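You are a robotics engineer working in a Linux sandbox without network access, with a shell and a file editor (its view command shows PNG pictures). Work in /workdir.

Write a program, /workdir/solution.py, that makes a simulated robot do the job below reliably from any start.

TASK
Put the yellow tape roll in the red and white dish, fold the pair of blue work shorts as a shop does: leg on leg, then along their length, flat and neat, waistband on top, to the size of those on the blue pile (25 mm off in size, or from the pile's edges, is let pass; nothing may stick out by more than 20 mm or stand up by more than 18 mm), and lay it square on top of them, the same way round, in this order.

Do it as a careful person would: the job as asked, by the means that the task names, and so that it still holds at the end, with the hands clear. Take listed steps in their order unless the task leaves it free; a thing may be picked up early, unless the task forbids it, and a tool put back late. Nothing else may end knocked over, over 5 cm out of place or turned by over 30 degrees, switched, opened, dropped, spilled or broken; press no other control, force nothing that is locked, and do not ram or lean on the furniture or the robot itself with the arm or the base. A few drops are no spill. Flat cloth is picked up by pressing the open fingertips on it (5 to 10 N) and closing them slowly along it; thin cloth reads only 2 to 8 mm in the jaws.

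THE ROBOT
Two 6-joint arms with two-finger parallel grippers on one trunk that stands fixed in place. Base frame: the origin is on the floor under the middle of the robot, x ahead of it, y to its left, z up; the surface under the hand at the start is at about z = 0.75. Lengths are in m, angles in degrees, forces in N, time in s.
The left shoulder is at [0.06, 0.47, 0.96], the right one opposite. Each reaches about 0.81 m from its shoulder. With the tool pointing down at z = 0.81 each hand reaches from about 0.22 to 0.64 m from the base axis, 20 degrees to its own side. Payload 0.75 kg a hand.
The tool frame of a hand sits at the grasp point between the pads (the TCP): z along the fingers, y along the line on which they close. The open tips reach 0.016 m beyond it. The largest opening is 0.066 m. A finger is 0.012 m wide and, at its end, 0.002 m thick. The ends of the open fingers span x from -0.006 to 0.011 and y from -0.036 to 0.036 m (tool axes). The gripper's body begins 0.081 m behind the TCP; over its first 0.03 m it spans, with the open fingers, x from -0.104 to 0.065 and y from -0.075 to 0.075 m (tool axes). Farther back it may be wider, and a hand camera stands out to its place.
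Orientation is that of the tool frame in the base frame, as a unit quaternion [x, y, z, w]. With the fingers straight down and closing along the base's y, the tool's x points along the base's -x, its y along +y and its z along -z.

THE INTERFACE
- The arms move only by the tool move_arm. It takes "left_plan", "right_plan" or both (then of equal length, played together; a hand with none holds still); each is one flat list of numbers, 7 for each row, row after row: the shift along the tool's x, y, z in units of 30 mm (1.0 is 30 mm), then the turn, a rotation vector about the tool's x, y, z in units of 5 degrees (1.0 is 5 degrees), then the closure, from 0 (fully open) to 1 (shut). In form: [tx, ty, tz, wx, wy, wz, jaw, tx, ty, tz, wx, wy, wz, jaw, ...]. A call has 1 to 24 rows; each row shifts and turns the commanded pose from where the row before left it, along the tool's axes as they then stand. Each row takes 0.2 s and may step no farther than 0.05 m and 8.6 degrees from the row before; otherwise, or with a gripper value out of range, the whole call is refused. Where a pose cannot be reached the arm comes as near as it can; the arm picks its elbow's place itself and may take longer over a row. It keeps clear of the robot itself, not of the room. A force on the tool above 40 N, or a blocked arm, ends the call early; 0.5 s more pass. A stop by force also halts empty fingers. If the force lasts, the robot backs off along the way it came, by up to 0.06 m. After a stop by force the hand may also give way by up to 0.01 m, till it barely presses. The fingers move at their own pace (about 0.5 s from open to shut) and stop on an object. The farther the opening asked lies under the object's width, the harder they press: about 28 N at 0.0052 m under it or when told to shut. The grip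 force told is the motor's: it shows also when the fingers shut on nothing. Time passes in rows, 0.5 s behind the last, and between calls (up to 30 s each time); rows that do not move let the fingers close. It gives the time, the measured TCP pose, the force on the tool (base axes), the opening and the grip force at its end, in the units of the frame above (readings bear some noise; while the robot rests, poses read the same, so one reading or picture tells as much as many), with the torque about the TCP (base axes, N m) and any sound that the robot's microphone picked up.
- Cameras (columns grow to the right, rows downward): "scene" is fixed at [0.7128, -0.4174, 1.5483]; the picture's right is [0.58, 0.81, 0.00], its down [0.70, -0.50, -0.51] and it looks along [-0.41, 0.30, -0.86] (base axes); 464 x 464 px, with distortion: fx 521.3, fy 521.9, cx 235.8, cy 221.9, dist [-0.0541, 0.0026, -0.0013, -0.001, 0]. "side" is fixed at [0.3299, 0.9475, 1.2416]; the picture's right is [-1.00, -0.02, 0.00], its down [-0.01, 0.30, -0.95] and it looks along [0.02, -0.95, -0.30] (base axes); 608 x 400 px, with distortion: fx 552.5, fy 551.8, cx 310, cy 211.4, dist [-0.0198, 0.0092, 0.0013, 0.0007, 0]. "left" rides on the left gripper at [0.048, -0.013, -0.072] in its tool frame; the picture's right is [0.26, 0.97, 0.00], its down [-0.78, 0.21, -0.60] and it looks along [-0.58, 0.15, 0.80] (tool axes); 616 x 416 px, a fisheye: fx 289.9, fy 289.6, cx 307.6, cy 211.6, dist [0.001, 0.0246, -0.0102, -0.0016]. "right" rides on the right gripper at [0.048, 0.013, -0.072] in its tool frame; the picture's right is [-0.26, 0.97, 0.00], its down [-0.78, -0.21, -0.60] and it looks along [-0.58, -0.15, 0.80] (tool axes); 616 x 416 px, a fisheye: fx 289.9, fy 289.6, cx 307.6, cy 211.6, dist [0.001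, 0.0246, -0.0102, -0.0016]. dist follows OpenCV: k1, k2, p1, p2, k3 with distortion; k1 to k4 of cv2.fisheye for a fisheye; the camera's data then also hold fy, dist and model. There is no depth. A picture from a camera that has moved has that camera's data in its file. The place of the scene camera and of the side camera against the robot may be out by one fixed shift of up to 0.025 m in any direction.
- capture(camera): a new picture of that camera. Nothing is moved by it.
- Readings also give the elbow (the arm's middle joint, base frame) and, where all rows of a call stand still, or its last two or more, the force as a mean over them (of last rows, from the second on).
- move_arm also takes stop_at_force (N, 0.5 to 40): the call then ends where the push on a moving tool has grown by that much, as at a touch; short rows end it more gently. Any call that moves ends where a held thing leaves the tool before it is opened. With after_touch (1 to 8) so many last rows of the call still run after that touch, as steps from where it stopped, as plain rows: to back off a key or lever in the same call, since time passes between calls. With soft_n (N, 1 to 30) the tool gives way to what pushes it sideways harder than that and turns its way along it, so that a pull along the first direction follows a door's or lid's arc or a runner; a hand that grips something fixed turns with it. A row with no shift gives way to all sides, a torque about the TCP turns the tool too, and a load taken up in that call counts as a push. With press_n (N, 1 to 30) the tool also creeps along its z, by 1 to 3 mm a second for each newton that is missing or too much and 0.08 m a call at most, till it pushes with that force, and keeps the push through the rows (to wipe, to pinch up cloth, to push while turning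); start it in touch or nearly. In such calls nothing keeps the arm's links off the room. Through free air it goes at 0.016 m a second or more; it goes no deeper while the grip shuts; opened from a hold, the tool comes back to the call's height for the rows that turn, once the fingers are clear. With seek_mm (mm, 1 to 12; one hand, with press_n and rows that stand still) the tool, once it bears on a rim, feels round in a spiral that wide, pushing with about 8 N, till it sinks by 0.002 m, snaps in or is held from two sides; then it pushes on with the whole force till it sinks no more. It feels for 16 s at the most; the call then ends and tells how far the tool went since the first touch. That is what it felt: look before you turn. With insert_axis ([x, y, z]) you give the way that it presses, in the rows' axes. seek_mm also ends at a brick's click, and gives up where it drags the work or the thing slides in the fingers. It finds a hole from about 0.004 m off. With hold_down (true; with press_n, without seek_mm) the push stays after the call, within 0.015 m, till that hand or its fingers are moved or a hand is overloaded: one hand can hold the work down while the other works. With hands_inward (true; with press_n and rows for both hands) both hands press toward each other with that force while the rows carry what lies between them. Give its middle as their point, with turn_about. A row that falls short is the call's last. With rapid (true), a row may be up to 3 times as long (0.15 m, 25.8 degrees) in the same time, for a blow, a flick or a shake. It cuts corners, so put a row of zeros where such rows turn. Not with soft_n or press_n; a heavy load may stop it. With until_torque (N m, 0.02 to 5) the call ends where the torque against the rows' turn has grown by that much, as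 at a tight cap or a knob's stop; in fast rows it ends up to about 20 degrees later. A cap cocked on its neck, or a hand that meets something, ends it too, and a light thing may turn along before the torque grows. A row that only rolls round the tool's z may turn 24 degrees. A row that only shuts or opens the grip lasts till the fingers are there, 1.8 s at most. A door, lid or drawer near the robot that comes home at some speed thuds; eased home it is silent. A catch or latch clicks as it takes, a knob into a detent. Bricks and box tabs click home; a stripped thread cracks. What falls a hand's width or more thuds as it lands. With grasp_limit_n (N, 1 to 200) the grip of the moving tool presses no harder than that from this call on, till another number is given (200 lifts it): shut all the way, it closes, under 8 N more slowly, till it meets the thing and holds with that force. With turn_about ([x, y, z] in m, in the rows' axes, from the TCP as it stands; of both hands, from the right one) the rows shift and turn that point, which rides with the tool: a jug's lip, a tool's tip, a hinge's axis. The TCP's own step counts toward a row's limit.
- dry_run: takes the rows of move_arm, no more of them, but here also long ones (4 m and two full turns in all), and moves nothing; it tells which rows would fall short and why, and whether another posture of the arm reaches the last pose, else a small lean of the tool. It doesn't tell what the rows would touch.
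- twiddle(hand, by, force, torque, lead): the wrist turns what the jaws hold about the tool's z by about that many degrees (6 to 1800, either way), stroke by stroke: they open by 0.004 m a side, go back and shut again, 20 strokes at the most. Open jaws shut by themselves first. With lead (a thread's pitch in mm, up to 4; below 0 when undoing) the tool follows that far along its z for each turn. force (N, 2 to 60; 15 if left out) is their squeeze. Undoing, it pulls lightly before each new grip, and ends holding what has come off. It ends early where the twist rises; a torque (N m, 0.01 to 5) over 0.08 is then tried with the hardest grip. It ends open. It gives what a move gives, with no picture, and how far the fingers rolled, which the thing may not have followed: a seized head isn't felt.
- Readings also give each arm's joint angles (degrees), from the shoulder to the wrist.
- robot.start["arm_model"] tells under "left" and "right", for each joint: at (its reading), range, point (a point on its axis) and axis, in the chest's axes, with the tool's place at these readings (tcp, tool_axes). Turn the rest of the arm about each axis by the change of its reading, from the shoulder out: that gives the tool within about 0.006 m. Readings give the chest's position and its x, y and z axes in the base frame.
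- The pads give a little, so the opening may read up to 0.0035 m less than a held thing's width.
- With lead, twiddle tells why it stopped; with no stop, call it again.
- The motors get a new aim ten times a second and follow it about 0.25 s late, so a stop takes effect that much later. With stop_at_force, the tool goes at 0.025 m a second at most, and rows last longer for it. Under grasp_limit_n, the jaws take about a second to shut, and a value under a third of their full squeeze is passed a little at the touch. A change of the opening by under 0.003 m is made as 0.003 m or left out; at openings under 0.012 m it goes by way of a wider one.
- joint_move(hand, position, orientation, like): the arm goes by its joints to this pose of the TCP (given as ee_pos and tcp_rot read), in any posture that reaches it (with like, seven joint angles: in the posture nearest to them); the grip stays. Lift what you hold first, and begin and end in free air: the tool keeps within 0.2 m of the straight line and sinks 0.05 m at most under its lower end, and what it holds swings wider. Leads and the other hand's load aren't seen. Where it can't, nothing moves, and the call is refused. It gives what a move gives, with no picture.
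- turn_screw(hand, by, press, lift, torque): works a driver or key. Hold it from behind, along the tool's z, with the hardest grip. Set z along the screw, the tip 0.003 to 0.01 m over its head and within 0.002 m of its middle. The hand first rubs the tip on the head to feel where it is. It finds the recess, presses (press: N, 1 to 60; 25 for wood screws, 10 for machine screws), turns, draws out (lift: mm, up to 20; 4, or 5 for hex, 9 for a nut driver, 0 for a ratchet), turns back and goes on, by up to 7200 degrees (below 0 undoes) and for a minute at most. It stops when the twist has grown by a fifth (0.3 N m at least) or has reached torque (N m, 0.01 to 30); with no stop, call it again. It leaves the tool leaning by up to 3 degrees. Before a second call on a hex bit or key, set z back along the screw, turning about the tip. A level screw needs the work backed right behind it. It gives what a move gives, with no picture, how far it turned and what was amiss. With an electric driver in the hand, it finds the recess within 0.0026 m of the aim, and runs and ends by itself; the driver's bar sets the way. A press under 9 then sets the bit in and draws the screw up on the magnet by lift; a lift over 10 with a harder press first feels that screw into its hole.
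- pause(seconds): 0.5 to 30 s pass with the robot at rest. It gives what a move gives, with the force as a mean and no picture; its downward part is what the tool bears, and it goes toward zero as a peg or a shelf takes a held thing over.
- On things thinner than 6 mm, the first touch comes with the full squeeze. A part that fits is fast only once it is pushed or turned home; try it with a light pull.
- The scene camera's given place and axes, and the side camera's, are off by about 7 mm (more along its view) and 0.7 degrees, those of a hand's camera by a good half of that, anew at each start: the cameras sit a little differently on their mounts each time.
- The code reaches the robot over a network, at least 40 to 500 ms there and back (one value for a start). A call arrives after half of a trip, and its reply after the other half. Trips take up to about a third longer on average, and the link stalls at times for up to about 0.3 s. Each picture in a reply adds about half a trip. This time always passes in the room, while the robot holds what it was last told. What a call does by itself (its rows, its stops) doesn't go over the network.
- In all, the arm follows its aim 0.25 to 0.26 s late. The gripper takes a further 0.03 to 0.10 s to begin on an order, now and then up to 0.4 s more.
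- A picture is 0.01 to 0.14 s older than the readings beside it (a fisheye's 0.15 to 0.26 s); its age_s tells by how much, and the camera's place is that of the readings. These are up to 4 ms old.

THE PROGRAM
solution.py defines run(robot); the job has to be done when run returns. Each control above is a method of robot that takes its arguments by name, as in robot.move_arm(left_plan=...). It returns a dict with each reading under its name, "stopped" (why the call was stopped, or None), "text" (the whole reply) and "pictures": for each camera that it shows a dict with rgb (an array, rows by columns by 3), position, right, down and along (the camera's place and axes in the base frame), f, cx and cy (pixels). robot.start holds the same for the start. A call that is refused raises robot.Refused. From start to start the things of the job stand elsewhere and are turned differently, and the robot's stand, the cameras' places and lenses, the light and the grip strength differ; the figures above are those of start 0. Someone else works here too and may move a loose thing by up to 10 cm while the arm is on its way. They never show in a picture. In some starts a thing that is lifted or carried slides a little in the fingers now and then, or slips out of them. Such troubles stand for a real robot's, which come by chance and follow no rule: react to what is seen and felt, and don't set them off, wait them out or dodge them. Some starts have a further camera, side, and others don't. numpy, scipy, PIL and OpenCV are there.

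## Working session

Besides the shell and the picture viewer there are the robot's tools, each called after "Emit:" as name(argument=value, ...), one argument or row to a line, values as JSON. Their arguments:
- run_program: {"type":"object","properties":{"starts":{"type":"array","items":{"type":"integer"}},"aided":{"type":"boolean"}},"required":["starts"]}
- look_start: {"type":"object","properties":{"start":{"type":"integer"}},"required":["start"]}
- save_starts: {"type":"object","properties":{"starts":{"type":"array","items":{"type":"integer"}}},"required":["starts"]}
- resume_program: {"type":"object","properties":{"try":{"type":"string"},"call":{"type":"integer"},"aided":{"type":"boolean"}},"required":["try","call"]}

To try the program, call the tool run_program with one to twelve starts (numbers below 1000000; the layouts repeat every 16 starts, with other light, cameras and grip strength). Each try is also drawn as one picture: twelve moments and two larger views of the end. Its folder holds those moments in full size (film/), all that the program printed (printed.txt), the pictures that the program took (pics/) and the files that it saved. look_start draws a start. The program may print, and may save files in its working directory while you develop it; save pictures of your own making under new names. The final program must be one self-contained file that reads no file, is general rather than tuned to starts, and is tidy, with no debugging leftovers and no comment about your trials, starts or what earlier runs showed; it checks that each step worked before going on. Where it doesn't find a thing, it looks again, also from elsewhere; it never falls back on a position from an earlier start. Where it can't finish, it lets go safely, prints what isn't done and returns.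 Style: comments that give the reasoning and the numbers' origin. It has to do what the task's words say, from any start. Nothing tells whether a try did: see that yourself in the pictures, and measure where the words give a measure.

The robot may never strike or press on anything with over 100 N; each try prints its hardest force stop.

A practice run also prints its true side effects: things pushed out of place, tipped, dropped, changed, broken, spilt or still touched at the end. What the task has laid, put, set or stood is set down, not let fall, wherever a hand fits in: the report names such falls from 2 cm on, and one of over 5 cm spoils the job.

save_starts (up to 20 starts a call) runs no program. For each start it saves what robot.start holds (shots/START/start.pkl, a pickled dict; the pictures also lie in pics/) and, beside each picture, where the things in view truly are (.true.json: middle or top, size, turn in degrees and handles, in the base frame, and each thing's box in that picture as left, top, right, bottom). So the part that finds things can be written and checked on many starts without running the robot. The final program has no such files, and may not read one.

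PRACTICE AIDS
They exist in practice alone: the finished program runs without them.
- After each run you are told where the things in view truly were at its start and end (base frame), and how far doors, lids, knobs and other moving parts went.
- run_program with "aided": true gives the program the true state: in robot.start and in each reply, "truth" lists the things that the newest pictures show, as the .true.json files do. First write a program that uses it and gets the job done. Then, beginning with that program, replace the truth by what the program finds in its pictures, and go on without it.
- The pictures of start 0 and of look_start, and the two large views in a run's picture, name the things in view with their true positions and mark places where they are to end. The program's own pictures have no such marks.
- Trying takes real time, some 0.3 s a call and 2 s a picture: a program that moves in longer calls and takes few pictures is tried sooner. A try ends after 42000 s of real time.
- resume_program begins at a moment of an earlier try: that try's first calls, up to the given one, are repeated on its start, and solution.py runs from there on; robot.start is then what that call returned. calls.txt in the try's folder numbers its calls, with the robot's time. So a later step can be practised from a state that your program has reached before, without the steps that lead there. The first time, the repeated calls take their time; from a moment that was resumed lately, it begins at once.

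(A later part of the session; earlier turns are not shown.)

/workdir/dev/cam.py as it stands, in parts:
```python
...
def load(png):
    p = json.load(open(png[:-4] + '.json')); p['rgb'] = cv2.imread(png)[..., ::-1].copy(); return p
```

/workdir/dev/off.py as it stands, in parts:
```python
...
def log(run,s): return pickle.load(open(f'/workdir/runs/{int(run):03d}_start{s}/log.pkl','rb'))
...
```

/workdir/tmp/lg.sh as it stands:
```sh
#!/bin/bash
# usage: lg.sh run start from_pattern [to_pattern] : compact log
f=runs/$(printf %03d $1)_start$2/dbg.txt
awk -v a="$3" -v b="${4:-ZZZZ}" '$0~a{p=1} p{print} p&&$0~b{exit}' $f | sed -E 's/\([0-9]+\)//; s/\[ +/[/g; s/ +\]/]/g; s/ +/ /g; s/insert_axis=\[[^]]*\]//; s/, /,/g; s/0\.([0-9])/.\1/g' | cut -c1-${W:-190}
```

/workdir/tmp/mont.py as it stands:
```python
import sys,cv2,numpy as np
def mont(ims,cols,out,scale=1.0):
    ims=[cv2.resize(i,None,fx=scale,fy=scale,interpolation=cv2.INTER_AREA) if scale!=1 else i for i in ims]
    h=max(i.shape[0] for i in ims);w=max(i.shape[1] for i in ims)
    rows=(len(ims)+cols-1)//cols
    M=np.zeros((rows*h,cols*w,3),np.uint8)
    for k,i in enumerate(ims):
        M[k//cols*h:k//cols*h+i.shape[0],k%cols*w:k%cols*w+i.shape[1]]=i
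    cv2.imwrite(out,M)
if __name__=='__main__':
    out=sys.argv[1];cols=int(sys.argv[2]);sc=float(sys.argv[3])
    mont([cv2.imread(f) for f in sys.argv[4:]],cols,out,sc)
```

View /workdir/runs/016_start11/film.png

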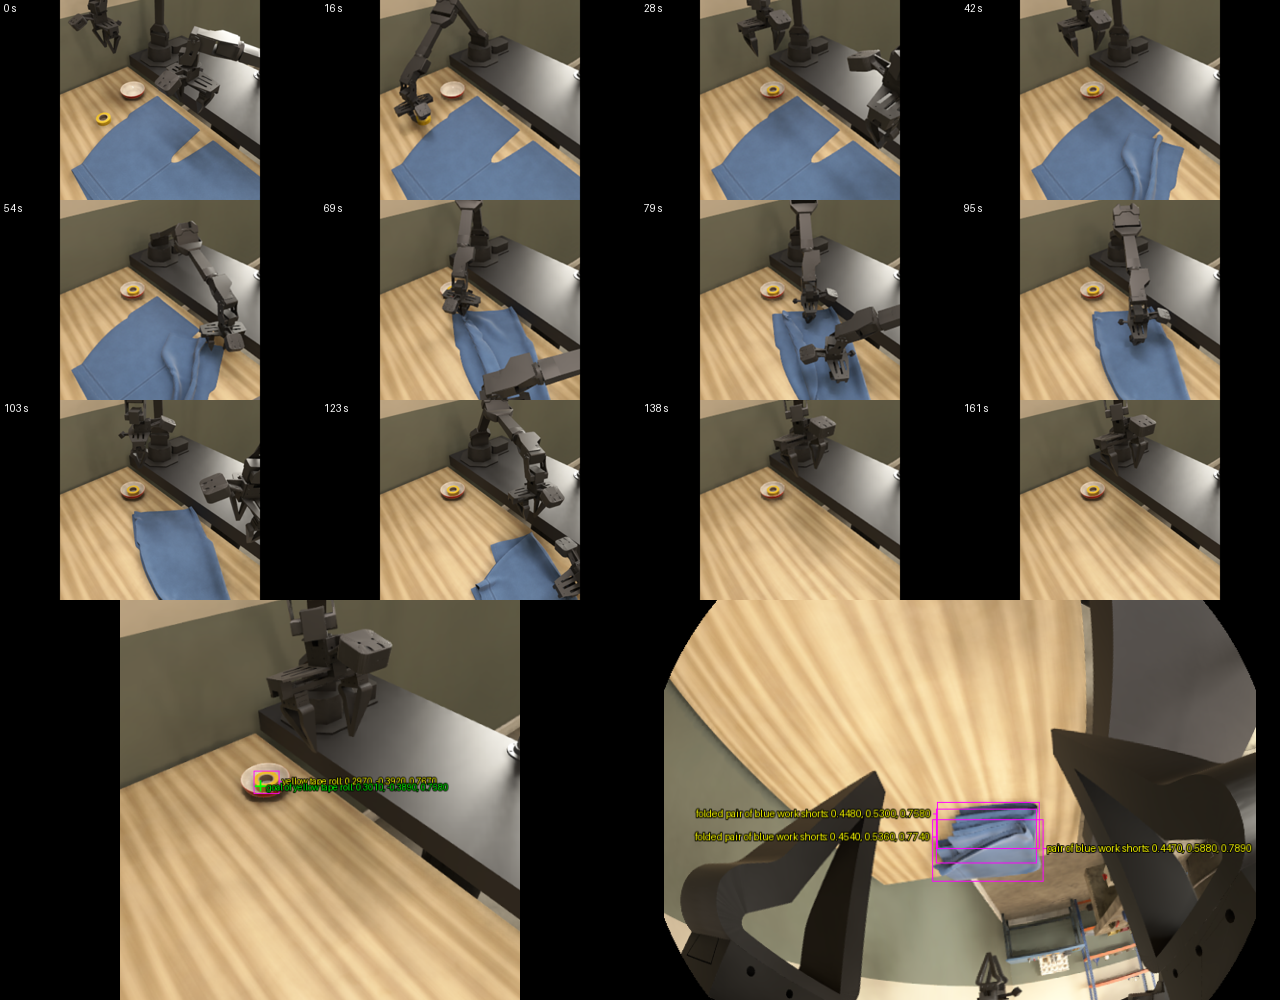

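```bash
cd /workdir; tmp/lg.sh 16 11 draw_hem_in | cut -c1-200
```

```text
 35 t=37.1 draw_hem_in:804 move L n=10 p=[.303 .057 .77] d=[-1 5 2] F=[-5 11 8] w=.0528 g=0 press_n=4 
 36 t=38.3 draw_hem_in:805 move L n=3 p=[.302 .054 .864] d=[-1 1 -4] F=[1 1 -5] w=.0531 g=0 
 37 t=41.8 find_corner:790 move L n=14 p=[.659 .226 .872] d=[-5 -5 -3] F=[-15 3 3] w=.0659 g=0 
 38 cap left find_corner:791 corners [[.222,.108,.752],[.223,-.298,.754],[.703,-.179,.755],[.686,.216,.759]] top .792 neck [.703,.02,.752]
 fit WAIST_CORNER guess [.688 .221] 15.0 -> [.686 .218] 13.5 seen .22 left w=[.1 -.5 3.2] dp=[0. 0. -0.]
 39 t=43.2 take_waist:824 move L n=2 p=[.671 .222 .805] d=[2 0 5] F=[3 -1 2] w=.0659 g=0 
 40 t=44.0 touch:623 settle L n=1 p=[.67 .222 .802] d=[1 0 1] F=[4 0 4] w=.0659 g=0 
 41 t=44.9 touch:624 move L n=1 p=[.669 .222 .786] d=[0 0 1] F=[-1 2 7] w=.0659 g=0 
 42 t=46.3 touch:627 grip L n=4 p=[.67 .221 .786] d=[0 0 1] F=[-4 2 8] w=.0659 g=0 press_n=3  
 43 t=48.3 take_waist:827 move L n=7 p=[.685 .17 .786] d=[2 8 1] F=[-20 10 8] w=.0659 g=0 press_n=3  
 44 t=49.7 take_waist:829 move L n=1 p=[.684 .168 .791] d=[-1 -3 4] F=[-14 6 0] w=.0026 g=22 
 45 t=5.5 take_waist:830 shut L n=1 p=[.684 .168 .791] d=[-1 -2 5] F=[-13 5 0] w=.0026 g=22 
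 46 t=53.0 find_corner:790 move R n=9 p=[.259 .095 .862] d=[3 -5 -7] F=[-5 -19 0] w=.0656 g=0 
 47 cap right find_corner:791 corners [[.218,.106,.752],[.223,-.298,.754],[.703,-.179,.755],[.685,.158,.782]] top .799 neck [.703,.02,.752]
 fit HEM_CORNER guess [.218 .108] 35.0 -> [.217 .11] 32.2 seen .12 right w=[.2 .5 -0.] dp=[0. -0. -0.]
 48 t=54.2 approach:633 move R n=2 p=[.258 .1 .785] d=[4 -1 1] F=[1 3 3] w=.0458 g=0 
 49 t=55.1 touch:624 move R n=1 p=[.258 .1 .769] d=[3 0 1] F=[2 4 4] w=.0458 g=0 
 50 t=56.5 touch:627 grip R n=4 p=[.258 .101 .768] d=[4 1 0] F=[-4 -15 11] w=.0458 g=0 press_n=7 
 51 t=58.4 pinch:640 shut R n=2 p=[.258 .105 .769] d=[3 4 0] F=[0 1 12] w=.0074 g=18 press_n=7 
== take_hem [.035 .267]
 52 cap left gripped corners [[.231,.101,.753],[.223,-.298,.754],[.703,-.179,.755],[.685,.158,.782]] top .8 neck [.703,.02,.752]
 53 cap right gripped corners [[.231,.101,.753],[.223,-.298,.754],[.703,-.179,.755],[.685,.158,.782]] top .8 neck [.703,.02,.752]
 54 t=64.2 draw_round:877 move L n=24 p=[.289 .375 .874] d=[6 -6 18] F=[8 -5 -4] w=.0026 g=22 
 54 t=64.2 draw_round:877 move R n=24 p=[.129 -.015 1.029] d=[-1 11 6] F=[1 17 4] w=.0035 g=9 
 55 cap scene draw_round:880 corners [[.106,-.033,1.005],[.387,-.271,.754],[.559,.193,.755],[.29,.369,.864]] top 1.03 neck [.397,.302,.775]
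 fit LOWER_HALF guess [.126 -.067] 53.7 -> [.126 -.09] 55.4 seen .64 scene w=[-.3 .3 .3] dp=[6. -13. 9.]
 56 t=68.6 lay_flap:894 move L n=18 p=[.513 .195 .789] d=[-4 3 -1] F=[-16 9 3] w=.0026 g=22 
 56 t=68.6 lay_flap:894 move R n=18 p=[.366 -.209 .8] d=[0 4 10] F=[1 2 4] w=.0032 g=9 
 57 t=69.4 lay_flap:895 settle R n=1 p=[.366 -.213 .79] d=[1 0 0] F=[1 2 4] w=.0035 g=9 
 58 t=71.4 lay_flap:896 grip L n=1 p=[.514 .194 .787] d=[0 1 -2] F=[-1 0 1] w=.0262 g=0 
 58 t=71.4 lay_flap:896 grip R n=1 p=[.367 -.213 .789] d=[1 0 0] F=[-1 -2 0] w=.0454 g=0 
 59 t=73.0 lay_flap:898 move L n=5 p=[.553 .166 .852] d=[-1 0 -12] F=[-2 0 -6] w=.0262 g=0 
 59 t=73.0 lay_flap:898 move R n=5 p=[.363 -.216 .854] d=[-2 -3 -6] F=[-1 0 -5] w=.0454 g=0 
== lay_flap
 60 cap scene released corners [[.328,-.218,.762],[.387,-.271,.754],[.559,.193,.755],[.539,.178,.78]] top .79 neck [.41,.292,.769]
 61 t=77.0 approach:633 move L n=16 p=[.396 .104 .797] d=[5 0 10] F=[2 -3 4] w=.0403 g=0 
 61 t=77.0 approach:633 move R n=16 p=[.291 -.14 .791] d=[4 1 4] F=[2 2 3] w=.0397 g=0 
 62 t=77.9 touch:623 settle L n=1 p=[.391 .104 .786] d=[1 1 -1] F=[2 -3 4] w=.0403 g=0 
 62 t=77.9 touch:623 settle R n=1 p=[.288 -.141 .786] d=[1 0 -1] F=[2 2 4] w=.0397 g=0 
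 63 t=78.7 touch:624 move L n=1 p=[.389 .105 .772] d=[-1 1 1] F=[0 2 6] w=.0403 g=0 
 63 t=78.7 touch:624 move R n=1 p=[.287 -.141 .771] d=[0 0 0] F=[1 2 5] w=.0397 g=0 
 64 t=8.1 touch:627 grip L n=4 p=[.39 .105 .772] d=[-1 1 1] F=[1 0 6] w=.0403 g=0 press_n=2 
 64 t=8.1 touch:627 grip R n=4 p=[.287 -.141 .77] d=[0 0 -1] F=[1 1 7] w=.0397 g=0 press_n=2 
 65 t=81.2 stroke_outward:913 move L n=2 p=[.388 .106 .779] d=[-2 3 -1] F=[-3 4 -4] w=.0403 g=0 
 65 t=81.2 stroke_outward:913 move R n=2 p=[.285 -.145 .775] d=[-2 -4 -3] F=[0 -2 -7] w=.0397 g=0 
 66 t=82.2 stroke_outward:913 move L n=2 p=[.415 .084 .777] d=[-4 0 -2] F=[-10 10 2] w=.0403 g=0 
 66 t=82.2 stroke_outward:913 move R n=2 p=[.312 -.16 .778] d=[-3 1 0] F=[-3 -3 -4] w=.0397 g=0 
 67 t=83.2 stroke_outward:913 move L n=2 p=[.45 .061 .778] d=[-2 0 -2] F=[-13 13 3] w=.0403 g=0 
 67 t=83.2 stroke_outward:913 move R n=2 p=[.347 -.182 .778] d=[-2 1 0] F=[-3 -3 3] w=.0397 g=1 
 68 t=84.3 stroke_outward:913 move L n=2 p=[.483 .039 .778] d=[-2 0 -1] F=[-14 13 3] w=.0403 g=0 
 68 t=84.3 stroke_outward:913 move R n=2 p=[.381 -.205 .778] d=[-1 1 0] F=[-7 -6 2] w=.0397 g=0 
 69 t=85.3 stroke_outward:913 move L n=2 p=[.519 .014 .782] d=[2 -1 2] F=[4 -4 3] w=.0403 g=0 
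 69 t=85.3 stroke_outward:913 move R n=2 p=[.414 -.229 .778] d=[0 0 0] F=[-8 -5 1] w=.0397 g=0 
 70 t=86.4 stroke_outward:914 move L n=2 p=[.503 .029 .828] d=[2 2 -12] F=[0 -1 -5] w=.0403 g=0 
 70 t=86.4 stroke_outward:914 move R n=2 p=[.4 -.221 .835] d=[2 -3 -3] F=[-1 -2 -6] w=.0397 g=0 
 71 t=89.6 find_pile:671 move L n=13 p=[.378 .558 1.136] d=[-2 -2 6] F=[-5 -1 -7] w=.0659 g=0 
 72 cap left find_pile:672 corners [[.378,-.264,.773],[.387,-.271,.753],[.559,.193,.755],[.546,.177,.775]] top .79 neck [.411,.291,.771]
 fit PILE guess [.33 .702] -6.0 -> [.328 .706] -4.1 seen .86 left w=[.4 -.3 3.5] dp=[0. -0. 1.]
 73 t=91.8 approach:633 move R n=6 p=[.345 -.036 .789] d=[2 -2 2] F=[-5 -8 3] w=.0397 g=0 
 74 t=92.6 touch:624 move R n=1 p=[.345 -.035 .771] d=[2 -1 0] F=[-6 -9 4] w=.0397 g=0 
 75 t=94.0 touch:627 grip R n=4 p=[.346 -.035 .77] d=[2 -1 -1] F=[-2 -6 5] w=.0397 g=0 press_n=2 
 76 t=95.0 stroke_outward:913 move R n=2 p=[.347 -.032 .783] d=[4 2 4] F=[-3 -6 -3] w=.0397 g=0 
 77 t=96.1 stroke_outward:913 move R n=2 p=[.372 -.05 .782] d=[0 4 3] F=[7 10 -2] w=.0397 g=0 
 78 t=97.1 stroke_outward:913 move R n=2 p=[.405 -.075 .779] d=[-1 1 0] F=[5 7 -1] w=.0397 g=0 
 79 t=98.2 stroke_outward:913 move R n=2 p=[.435 -.102 .775] d=[-3 -2 -3] F=[-8 -6 3] w=.0397 g=0 
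 80 t=99.2 stroke_outward:913 move R n=2 p=[.47 -.121 .776] d=[-1 1 -3] F=[-12 -9 2] w=.0397 g=0 
 81 t=10.2 stroke_outward:914 move R n=2 p=[.457 -.114 .832] d=[2 -3 -7] F=[0 -1 -6] w=.0397 g=0 
 82 t=102.4 find_strip:919 move L n=8 p=[.355 .193 1.051] d=[0 4 1] F=[-8 8 -4] w=.0659 g=0 
 82 t=102.4 find_strip:919 move R n=8 p=[.363 -.202 1.054] d=[1 3 4] F=[5 6 0] w=.0656 g=0 
 83 cap left find_strip:921 corners [[.378,-.263,.773],[.387,-.271,.753],[.559,.193,.755],[.546,.177,.775]] top .79 neck [.411,.291,.771]
 84 cap right find_strip:921 corners [[.378,-.263,.773],[.387,-.271,.753],[.559,.193,.755],[.546,.177,.775]] top .79 neck [.411,.291,.771]
 85 cap scene find_strip:921 corners [[.378,-.263,.773],[.387,-.271,.753],[.559,.193,.755],[.546,.177,.775]] top .79 neck [.411,.291,.771]
 fit STRIP guess [.121 -.09] 52.9 -> [.124 -.094] 54.1 seen 1.40 left w=[.5 -.6 3.6] dp=[-1. 3. 3.] right w=[-.1 .3 -1.1] dp=[1. -3. 2.] scene w=[-.4 .4 .4] dp=[7. -13. 11.]
 86 t=105.2 approach:633 move L n=7 p=[.28 .045 .791] d=[6 -1 4] F=[2 -2 4] w=.0659 g=0 
 86 t=105.2 approach:633 move R n=7 p=[.444 -.079 .79] d=[-1 -1 3] F=[-8 -8 2] w=.0656 g=0 
 87 t=106.0 touch:623 settle L n=1 p=[.275 .045 .785] d=[1 -1 -2] F=[2 -2 3] w=.0659 g=0 
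 88 t=106.9 touch:624 move L n=1 p=[.274 .046 .773] d=[0 0 2] F=[0 -2 8] w=.0659 g=0 
 88 t=106.9 touch:624 move R n=1 p=[.445 -.078 .772] d=[0 -1 1] F=[-11 -10 5] w=.0656 g=0 
 89 t=108.3 touch:627 grip L n=4 p=[.275 .046 .773] d=[1 -1 1] F=[-2 4 13] w=.0659 g=0 press_n=8 
 89 t=108.3 touch:627 grip R n=4 p=[.447 -.075 .771] d=[2 2 0] F=[-8 -8 11] w=.0659 g=1 press_n=8 
 90 t=111.3 pinch:640 shut L n=3 p=[.275 .044 .772] d=[1 -3 0] F=[-4 9 12] w=.0067 g=19 press_n=8 
 90 t=111.3 pinch:640 shut R n=3 p=[.449 -.071 .771] d=[4 6 0] F=[4 3 14] w=.0080 g=17 press_n=8 
 91 t=116.4 fold_along_length:982 move L n=22 p=[.573 .173 1.037] d=[-2 -6 -3] F=[-18 8 -8] w=.0064 g=18 
 91 t=116.4 fold_along_length:982 move R n=22 p=[.516 -.015 1.022] d=[6 6 -18] F=[16 13 4] w=.0067 g=14 
 92 t=119.8 fold_along_length:984 move L n=14 p=[.322 .259 .804] d=[4 -3 9] F=[8 -5 -4] w=.0064 g=18 
 92 t=119.8 fold_along_length:984 move R n=14 p=[.258 .066 .813] d=[5 4 18] F=[2 2 3] w=.0064 g=14 
 93 t=121.2 fold_along_length:987 grip R n=1 p=[.258 .066 .812] d=[2 2 7] F=[0 -2 0] w=.0326 g=0 
 94 t=122.9 fold_along_length:988 move R n=5 p=[.277 .054 .926] d=[-4 1 -4] F=[-1 0 -5] w=.0326 g=0 
== fold_along_length
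 95 cap scene fold2 corners [[.336,-.028,.751],[.364,-.037,.753],[.53,.051,.755],[.514,.06,.781]] top .811 neck [.568,.226,.773]
 96 cap side fold2 corners [[.336,-.028,.751],[.364,-.037,.753],[.53,.051,.755],[.514,.06,.781]] top .811 neck [.568,.226,.773]
 97 t=125.1 draw_onto_pile:1041 move L n=5 p=[.318 .261 .855] d=[-2 2 0] F=[0 0 -8] w=.0064 g=18 
 97 t=125.1 draw_onto_pile:1041 move R n=5 p=[.369 -.06 1.085] d=[-1 0 5] F=[-2 0 -6] w=.0656 g=0 
 98 cap right draw_onto_pile:1043 corners [[.323,-.006,.751],[.351,-.015,.752],[.517,.074,.755],[.502,.082,.78]] top .866 neck [.557,.248,.769]
 fit PILE guess [.328 .706] -4.1 -> [.328 .706] -4.2 seen .66 right w=[-.1 .1 -.4] dp=[0. -0. -0.]
 99 cap right watch_tow:1036 corners [[.323,-.006,.751],[.351,-.015,.752],[.517,.074,.755],[.502,.082,.78]] top .866 neck [.557,.248,.769]
 fit TRAILING_SIDES guess [.304 .307] -18.0 -> [.294 .33] -18.6 seen .43 right w=[-.4 -0. -.4] dp=[1. -1. -1.]
100 t=127.6 draw_onto_pile:1055 move L n=7 p=[.442 .35 .854] d=[-4 -3 -1] F=[-10 2 0] w=.0064 g=18 
101 cap right watch_tow:1036 corners [[.271,.146,.751],[.288,.121,.752],[.474,.084,.755],[.466,.1,.78]] top .865 neck [.615,.195,.768]
 fit TRAILING_SIDES guess [.457 .396] -53.2 -> [.451 .417] -51.0 seen .28 right w=[-.4 .3 -.6] dp=[0. -1. -1.]
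102 t=129.8 draw_onto_pile:1055 move L n=7 p=[.575 .426 .852] d=[-1 -5 -3] F=[-15 1 -1] w=.0064 g=18 
103 cap right watch_tow:1036 corners [[.342,.269,.751],[.354,.241,.752],[.521,.156,.755],[.52,.173,.78]] top .862 neck [.689,.217,.767]
 fit TRAILING_SIDES guess [.605 .464] -73.9 -> [.604 .478] -69.6 seen .31 right w=[-.3 .5 -.6] dp=[0. -1. -1.]
104 t=132.1 draw_onto_pile:1055 move L n=7 p=[.598 .559 .848] d=[3 -4 -7] F=[21 2 -3] w=.0064 g=18 
105 cap right watch_tow:1036 corners [[.458,.307,.752],[.481,.288,.752],[.664,.287,.755],[.656,.302,.78]] top .858 neck [.788,.415,.769]
 fit TRAILING_SIDES guess [.618 .604] -59.6 -> [.623 .617] -56.3 seen .28 right w=[-.5 .8 -.3] dp=[-0. -1. -1.]
106 t=134.4 draw_onto_pile:1055 move L n=7 p=[.473 .637 .856] d=[4 -2 1] F=[12 4 -4] w=.0064 g=18 
107 cap right watch_tow:1036 corners [[.523,.354,.754],[.545,.356,.752],[.683,.454,.754],[.674,.462,.773]] top .866 neck [.714,.63,.766]
 fit TRAILING_SIDES guess [.465 .685] -25.4 -> [.466 .689] -24.4 seen .22 right w=[-.2 .4 -.3] dp=[-0. -0. -0.]
108 t=136.6 draw_onto_pile:1055 move L n=6 p=[.351 .663 .853] d=[1 1 -2] F=[9 4 -3] w=.0064 g=19 
109 t=137.6 draw_onto_pile:1060 move L n=2 p=[.351 .664 .828] d=[1 2 6] F=[1 1 5] w=.0061 g=18 
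110 t=138.4 draw_onto_pile:1061 settle L n=1 p=[.35 .664 .822] d=[0 1 -1] F=[0 2 6] w=.0061 g=18 
111 t=14.3 draw_onto_pile:1062 grip L n=1 p=[.35 .663 .821] d=[0 0 0] F=[0 -2 1] w=.0333 g=0 
112 t=141.9 draw_onto_pile:1063 move L n=5 p=[.377 .661 .956] d=[-3 0 -6] F=[0 1 -6] w=.0333 g=0 
== draw_onto_pile
113 cap right placed corners [[.511,.41,.786],[.527,.422,.789],[.625,.567,.785],[.604,.567,.809]] top .82 neck [.585,.735,.762]
114 t=143.3 _body:1164 move L n=3 p=[.46 .619 1.048] d=[-2 2 -2] F=[-12 -4 -5] w=.0659 g=0 
115 cap left above corners [[.511,.41,.786],[.527,.422,.789],[.625,.567,.785],[.604,.567,.809]] top .82 neck [.585,.735,.762]
116 t=146.8 approach:633 move L n=13 p=[.345 .644 .831] d=[3 -1 5] F=[3 0 4] w=.0659 g=0 
117 t=147.6 touch:623 settle L n=1 p=[.344 .644 .825] d=[1 -1 -1] F=[2 0 6] w=.0659 g=0 
118 t=148.4 touch:624 move L n=1 p=[.343 .644 .81] d=[0 -1 0] F=[2 0 5] w=.0659 g=0 
119 t=149.9 touch:627 grip L n=4 p=[.343 .645 .806] d=[1 0 -4] F=[0 -1 12] w=.0659 g=0 press_n=8 
120 t=15.9 pat:1071 move L n=2 p=[.341 .644 .867] d=[-1 -1 -3] F=[0 0 -7] w=.0659 g=0 
121 cap right pat corners [[.511,.41,.785],[.527,.422,.788],[.625,.566,.785],[.604,.566,.81]] top .816 neck [.585,.735,.762]
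122 t=152.9 approach:633 move L n=6 p=[.334 .486 .831] d=[3 5 5] F=[2 0 4] w=.0659 g=0 
123 t=153.7 touch:623 settle L n=1 p=[.33 .481 .826] d=[0 1 -1] F=[1 1 5] w=.0659 g=0 
124 t=154.6 touch:624 move L n=1 p=[.33 .479 .81] d=[-1 -1 0] F=[1 1 5] w=.0659 g=0 
125 t=156.0 touch:627 grip L n=4 p=[.33 .479 .802] d=[-1 -1 -8] F=[2 1 7] w=.0659 g=0 press_n=8 
126 t=157.4 touch:627 grip L n=4 p=[.331 .479 .801] d=[0 -1 -2] F=[-2 1 14] w=.0659 g=0 press_n=8 
127 t=158.5 pat:1071 move L n=2 p=[.329 .479 .868] d=[-1 -1 -2] F=[-1 1 -6] w=.0659 g=0 
128 cap right pat corners [[.511,.41,.785],[.527,.422,.788],[.624,.566,.785],[.603,.566,.81]] top .816 neck [.585,.735,.763]
129 t=16.5 _body:1168 move L n=6 p=[.476 .542 1.077] d=[0 -3 -3] F=[-11 -2 -6] w=.0659 g=0 
130 cap left end corners [[.511,.41,.785],[.527,.422,.788],[.624,.566,.785],[.603,.566,.81]] top .816 neck [.585,.735,.763]
131 cap right end corners [[.511,.41,.785],[.527,.422,.788],[.624,.566,.785],[.603,.566,.81]] top .816 neck [.585,.735,.763]
```

```bash
cd /workdir; N=520 python tmp/rect.py tmp/a.png 3 16 4,9,11 "left (above|end)" 0.8 0.44 0.55 0.25; python - <<'P'
import pickle,json
L=pickle.load(open('runs/016_start11/log.pkl','rb'))
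e=[e for e in L if e[0].startswith('cap left end')][0]
for o in e[1]['truth']: print(json.dumps(o))
P
```

```text
{"name": "yellow tape roll", "centre": [0.297, -0.392, 0.767], "size": [0.062, 0.062, 0.019], "yaw": -67.0, "tilt": 0, "foot_top_z": [0.758, 0.777]}
{"name": "pocket dish", "top": [0.301, -0.389, 0.758], "size": [0.064, 0.064], "yaw": -126.0}
{"name": "pair of blue work shorts", "centre": [0.447, 0.588, 0.789], "corners": [[0.527, 0.422, 0.788], [0.585, 0.735, 0.763], [0.318, 0.708, 0.79], [0.343, 0.424, 0.794]], "top_z": 0.816, "own_corners": [[0.511, 0.41, 0.785], [0.527, 0.422, 0.788], [0.624, 0.566, 0.785], [0.603, 0.566, 0.81]], "lies_open": 0.32, "neck": [0.585, 0.735, 0.763]}
{"name": "folded pair of blue work shorts", "centre": [0.454, 0.536, 0.774], "size": [0.317, 0.278, 0.016], "yaw": -94.0, "tilt": 0, "foot_top_z": [0.766, 0.782]}
{"name": "folded pair of blue work shorts", "centre": [0.448, 0.53, 0.758], "size": [0.317, 0.278, 0.016], "yaw": -96.0, "tilt": 0, "foot_top_z": [0.75, 0.766]}
```

View /workdir/tmp/a.png

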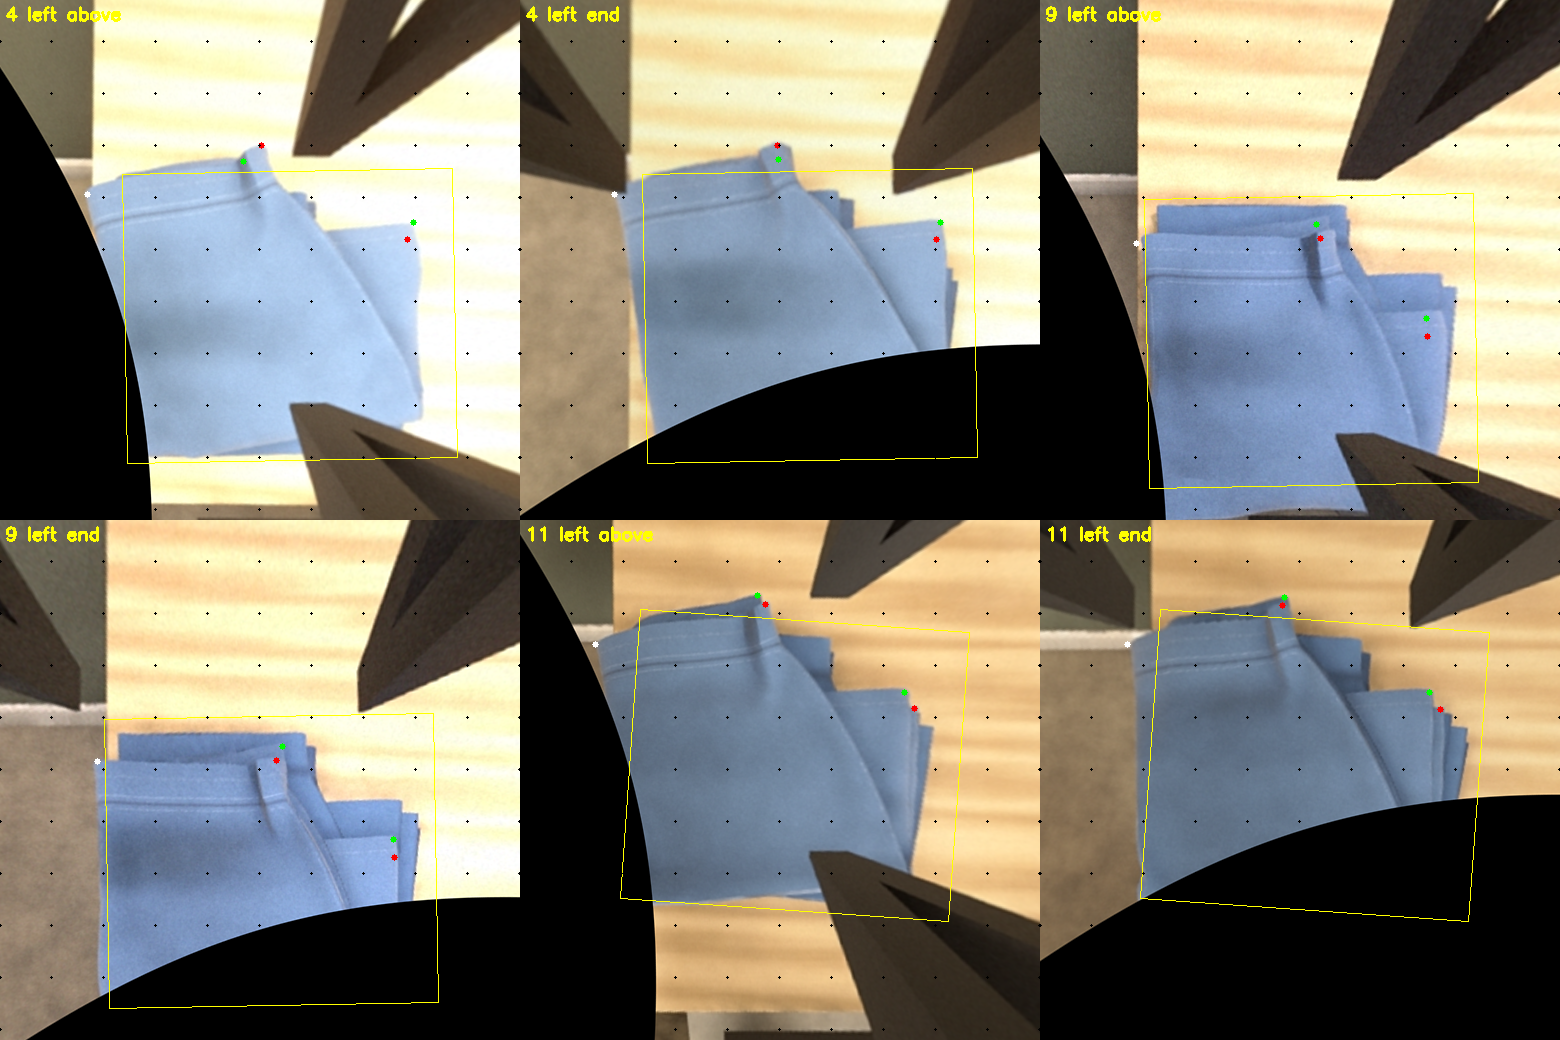

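```bash
cd /workdir; for s in 0 1 2 3 4 5 6 7 8 9 10 11; do echo "== $s"; grep -E "pinch:.* shut" runs/016_start$s/dbg.txt | sed -E 's/\([0-9]+\)//; s/p=\[[^]]*\]//; s/ +/ /g; s/pinch:640 shut//; s/press_n=//' | awk '{printf "%s | ", $0} END {print ""}' | sed -E 's/d=\[[^]]*\] //g; s/F=\[[^]]*\] //g; s/STOP ([a-z ]{12})[^|]*/STOP \1/g' | cut -c1-700; done
```

```text
== 0
 50 t=61.7  R n=2 w=0.0043 g=7 7  |  51 t=62.6  R n=1 w=0.0043 g=7 7  |  52 t=63.4  R n=1 w=0.0043 g=7 7  |  53 t=64.3  R n=1 w=0.0043 g=7 7  |  92 t=118.1  L n=3 w=0.0086 g=27 8  |  92 t=118.1  R n=3 w=0.0032 g=28 8  |  99 t=128.7  R n=3 w=0.0040 g=28 10  | 106 t=139.8  R n=3 w=0.0083 g=18 12  | 
== 1
 52 t=61.7  R n=2 w=0.0042 g=12 7  |  53 t=62.5  R n=1 w=0.0042 g=12 7  |  54 t=63.3  R n=1 w=0.0042 g=12 7  |  55 t=64.1  R n=1 w=0.0042 g=12 7  |  98 t=116.7  L n=3 w=0.0210 g=2 8 STOP stopped in r|  98 t=116.7  R n=3 w=0.0216 g=0 8 STOP stopped in r|  99 t=122.2  L n=1 w=0.0080 g=16 8  |  99 t=122.2  R n=1 w=0.0036 g=8 8  | 100 t=123.0  L n=1 w=0.0080 g=15 8  | 100 t=123.0  R n=1 w=0.0036 g=7 8  | 101 t=123.8  L n=1 w=0.0080 g=15 8  | 101 t=123.8  R n=1 w=0.0036 g=7 8  | 107 t=136.3  R n=3 w=0.0062 g=15 10  | 
== 2
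 60 t=64.6  R n=2 w=0.0214 g=1 7  |  61 t=66.4  R n=1 w=0.0081 g=14 7  |  62 t=67.3  R n=1 w=0.0081 g=13 7  |  63 t=68.1  R n=1 w=0.0081 g=14 7  | 108 t=128.5  L n=3 w=0.0047 g=5 8  | 108 t=128.5  R n=3 w=0.0034 g=24 8  | 109 t=129.3  L n=1 w=0.0047 g=5 8  | 109 t=129.3  R n=1 w=0.0034 g=24 8  | 110 t=130.1  L n=1 w=0.0047 g=5 8  | 110 t=130.1  R n=1 w=0.0034 g=24 8  | 111 t=130.9  L n=1 w=0.0047 g=5 8  | 111 t=130.9  R n=1 w=0.0034 g=24 8  | 118 t=146.1  L n=3 w=0.0043 g=5 10  | 118 t=146.1  R n=3 w=0.0047 g=6 10  | 119 t=146.9  L n=1 w=0.0043 g=5 10  | 119 t=146.9  R n=1 w=0.0047 g=7 10  | 120 t=147.8  L n=1 w=0.0043 g=5 10  | 120 t=147.8  R n=1 w=0.0047 g=7 10  | 121 t=148.6  L n=1 w=0.00
== 3
 50 t=72.1  R n=2 w=0.0046 g=5 7  |  51 t=73.2  R n=1 w=0.0046 g=5 7  |  52 t=74.2  R n=1 w=0.0046 g=6 7  |  53 t=75.2  R n=1 w=0.0046 g=6 7  | 
== 4
 51 t=61.8  R n=2 w=0.0043 g=6 7  |  52 t=62.6  R n=1 w=0.0043 g=6 7  |  53 t=63.5  R n=1 w=0.0043 g=6 7  |  54 t=64.3  R n=1 w=0.0043 g=7 7  |  93 t=116.5  L n=3 w=0.0074 g=27 8  |  93 t=116.5  R n=3 w=0.0086 g=26 8  | 
== 5
 51 t=64.1  R n=2 w=0.0034 g=32 7  |  90 t=126.8  L n=3 w=0.0102 g=30 8  |  90 t=126.8  R n=3 w=0.0079 g=15 8  |  91 t=127.8  L n=1 w=0.0102 g=30 8  |  91 t=127.8  R n=1 w=0.0079 g=15 8  |  92 t=128.7  L n=1 w=0.0102 g=30 8  |  92 t=128.7  R n=1 w=0.0079 g=15 8  |  93 t=129.6  L n=1 w=0.0102 g=30 8  |  93 t=129.6  R n=1 w=0.0079 g=15 8  | 
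== 6
 51 t=57.0  R n=2 w=0.0036 g=30 7  |  95 t=112.4  L n=3 w=0.0060 g=19 8  |  95 t=112.4  R n=3 w=0.0047 g=8 8  |  96 t=113.2  L n=1 w=0.0060 g=18 8  |  96 t=113.2  R n=1 w=0.0047 g=7 8  |  97 t=114.0  L n=1 w=0.0060 g=18 8  |  97 t=114.0  R n=1 w=0.0047 g=8 8  |  98 t=114.8  L n=1 w=0.0060 g=18 8  |  98 t=114.8  R n=1 w=0.0047 g=8 8  | 104 t=122.9  R n=3 w=0.0037 g=30 10  | 110 t=130.9  R n=3 w=0.0215 g=3 12 STOP stopped in r| 111 t=132.5  R n=1 w=0.0047 g=30 12  | 
== 7
 51 t=53.4  R n=2 w=0.0218 g=2 7  |  52 t=59.1  R n=1 w=0.0046 g=5 7  |  53 t=59.8  R n=1 w=0.0046 g=5 7  |  54 t=60.6  R n=1 w=0.0046 g=5 7  |  94 t=116.8  L n=3 w=0.0074 g=26 8  |  94 t=116.8  R n=3 w=0.0068 g=11 8  |  95 t=117.5  L n=1 w=0.0074 g=26 8  |  95 t=117.5  R n=1 w=0.0068 g=11 8  |  96 t=118.3  L n=1 w=0.0074 g=27 8  |  96 t=118.3  R n=1 w=0.0068 g=11 8  |  97 t=119.0  L n=1 w=0.0074 g=27 8  |  97 t=119.0  R n=1 w=0.0068 g=11 8  | 
== 8
 73 t=87.1  R n=2 w=0.0226 g=0 7  |  74 t=92.8  R n=1 w=0.0046 g=7 7  |  75 t=93.7  R n=1 w=0.0046 g=7 7  |  76 t=94.6  R n=1 w=0.0046 g=8 7  | 116 t=151.2  L n=3 w=0.0088 g=20 8  | 116 t=151.2  R n=3 w=0.0085 g=22 8  | 
== 9
 50 t=57.4  R n=2 w=0.0040 g=9 7  |  51 t=58.1  R n=1 w=0.0040 g=9 7  |  52 t=58.9  R n=1 w=0.0040 g=8 7  |  53 t=59.7  R n=1 w=0.0040 g=8 7  |  92 t=108.2  L n=3 w=0.0207 g=2 8 STOP stopped in r|  92 t=108.2  R n=3 w=0.0219 g=2 8 STOP stopped in r|  93 t=110.2  L n=1 w=0.0078 g=28 8  |  93 t=110.2  R n=1 w=0.0070 g=28 8  | 
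== 10
 51 t=55.5  R n=2 w=0.0227 g=0 7  |  52 t=61.3  R n=1 w=0.0067 g=18 7  |  96 t=119.2  L n=3 w=0.0051 g=6 8  |  96 t=119.2  R n=3 w=0.0032 g=10 8  |  97 t=120.0  L n=1 w=0.0051 g=6 8  |  97 t=120.0  R n=1 w=0.0032 g=9 8  |  98 t=120.8  L n=1 w=0.0051 g=6 8  |  98 t=120.8  R n=1 w=0.0032 g=10 8  |  99 t=121.6  L n=1 w=0.0051 g=6 8  |  99 t=121.6  R n=1 w=0.0032 g=9 8  | 105 t=134.6  L n=3 w=0.0045 g=8 10  | 105 t=134.6  R n=3 w=0.0061 g=8 10  | 106 t=135.4  L n=1 w=0.0045 g=8 10  | 106 t=135.4  R n=1 w=0.0061 g=8 10  | 107 t=136.2  L n=1 w=0.0045 g=8 10  | 107 t=136.2  R n=1 w=0.0061 g=8 10  | 108 t=137.1  L n=1 w=0.0045 g=8 10  | 108 t=137.1  R n=1 w=0.0061 g=8 10  | 114 t=149.7  L n=3 w=0.00
== 11
 51 t=58.4  R n=2 w=0.0074 g=18 7  |  90 t=111.3  L n=3 w=0.0067 g=19 8  |  90 t=111.3  R n=3 w=0.0080 g=17 8  | 
```

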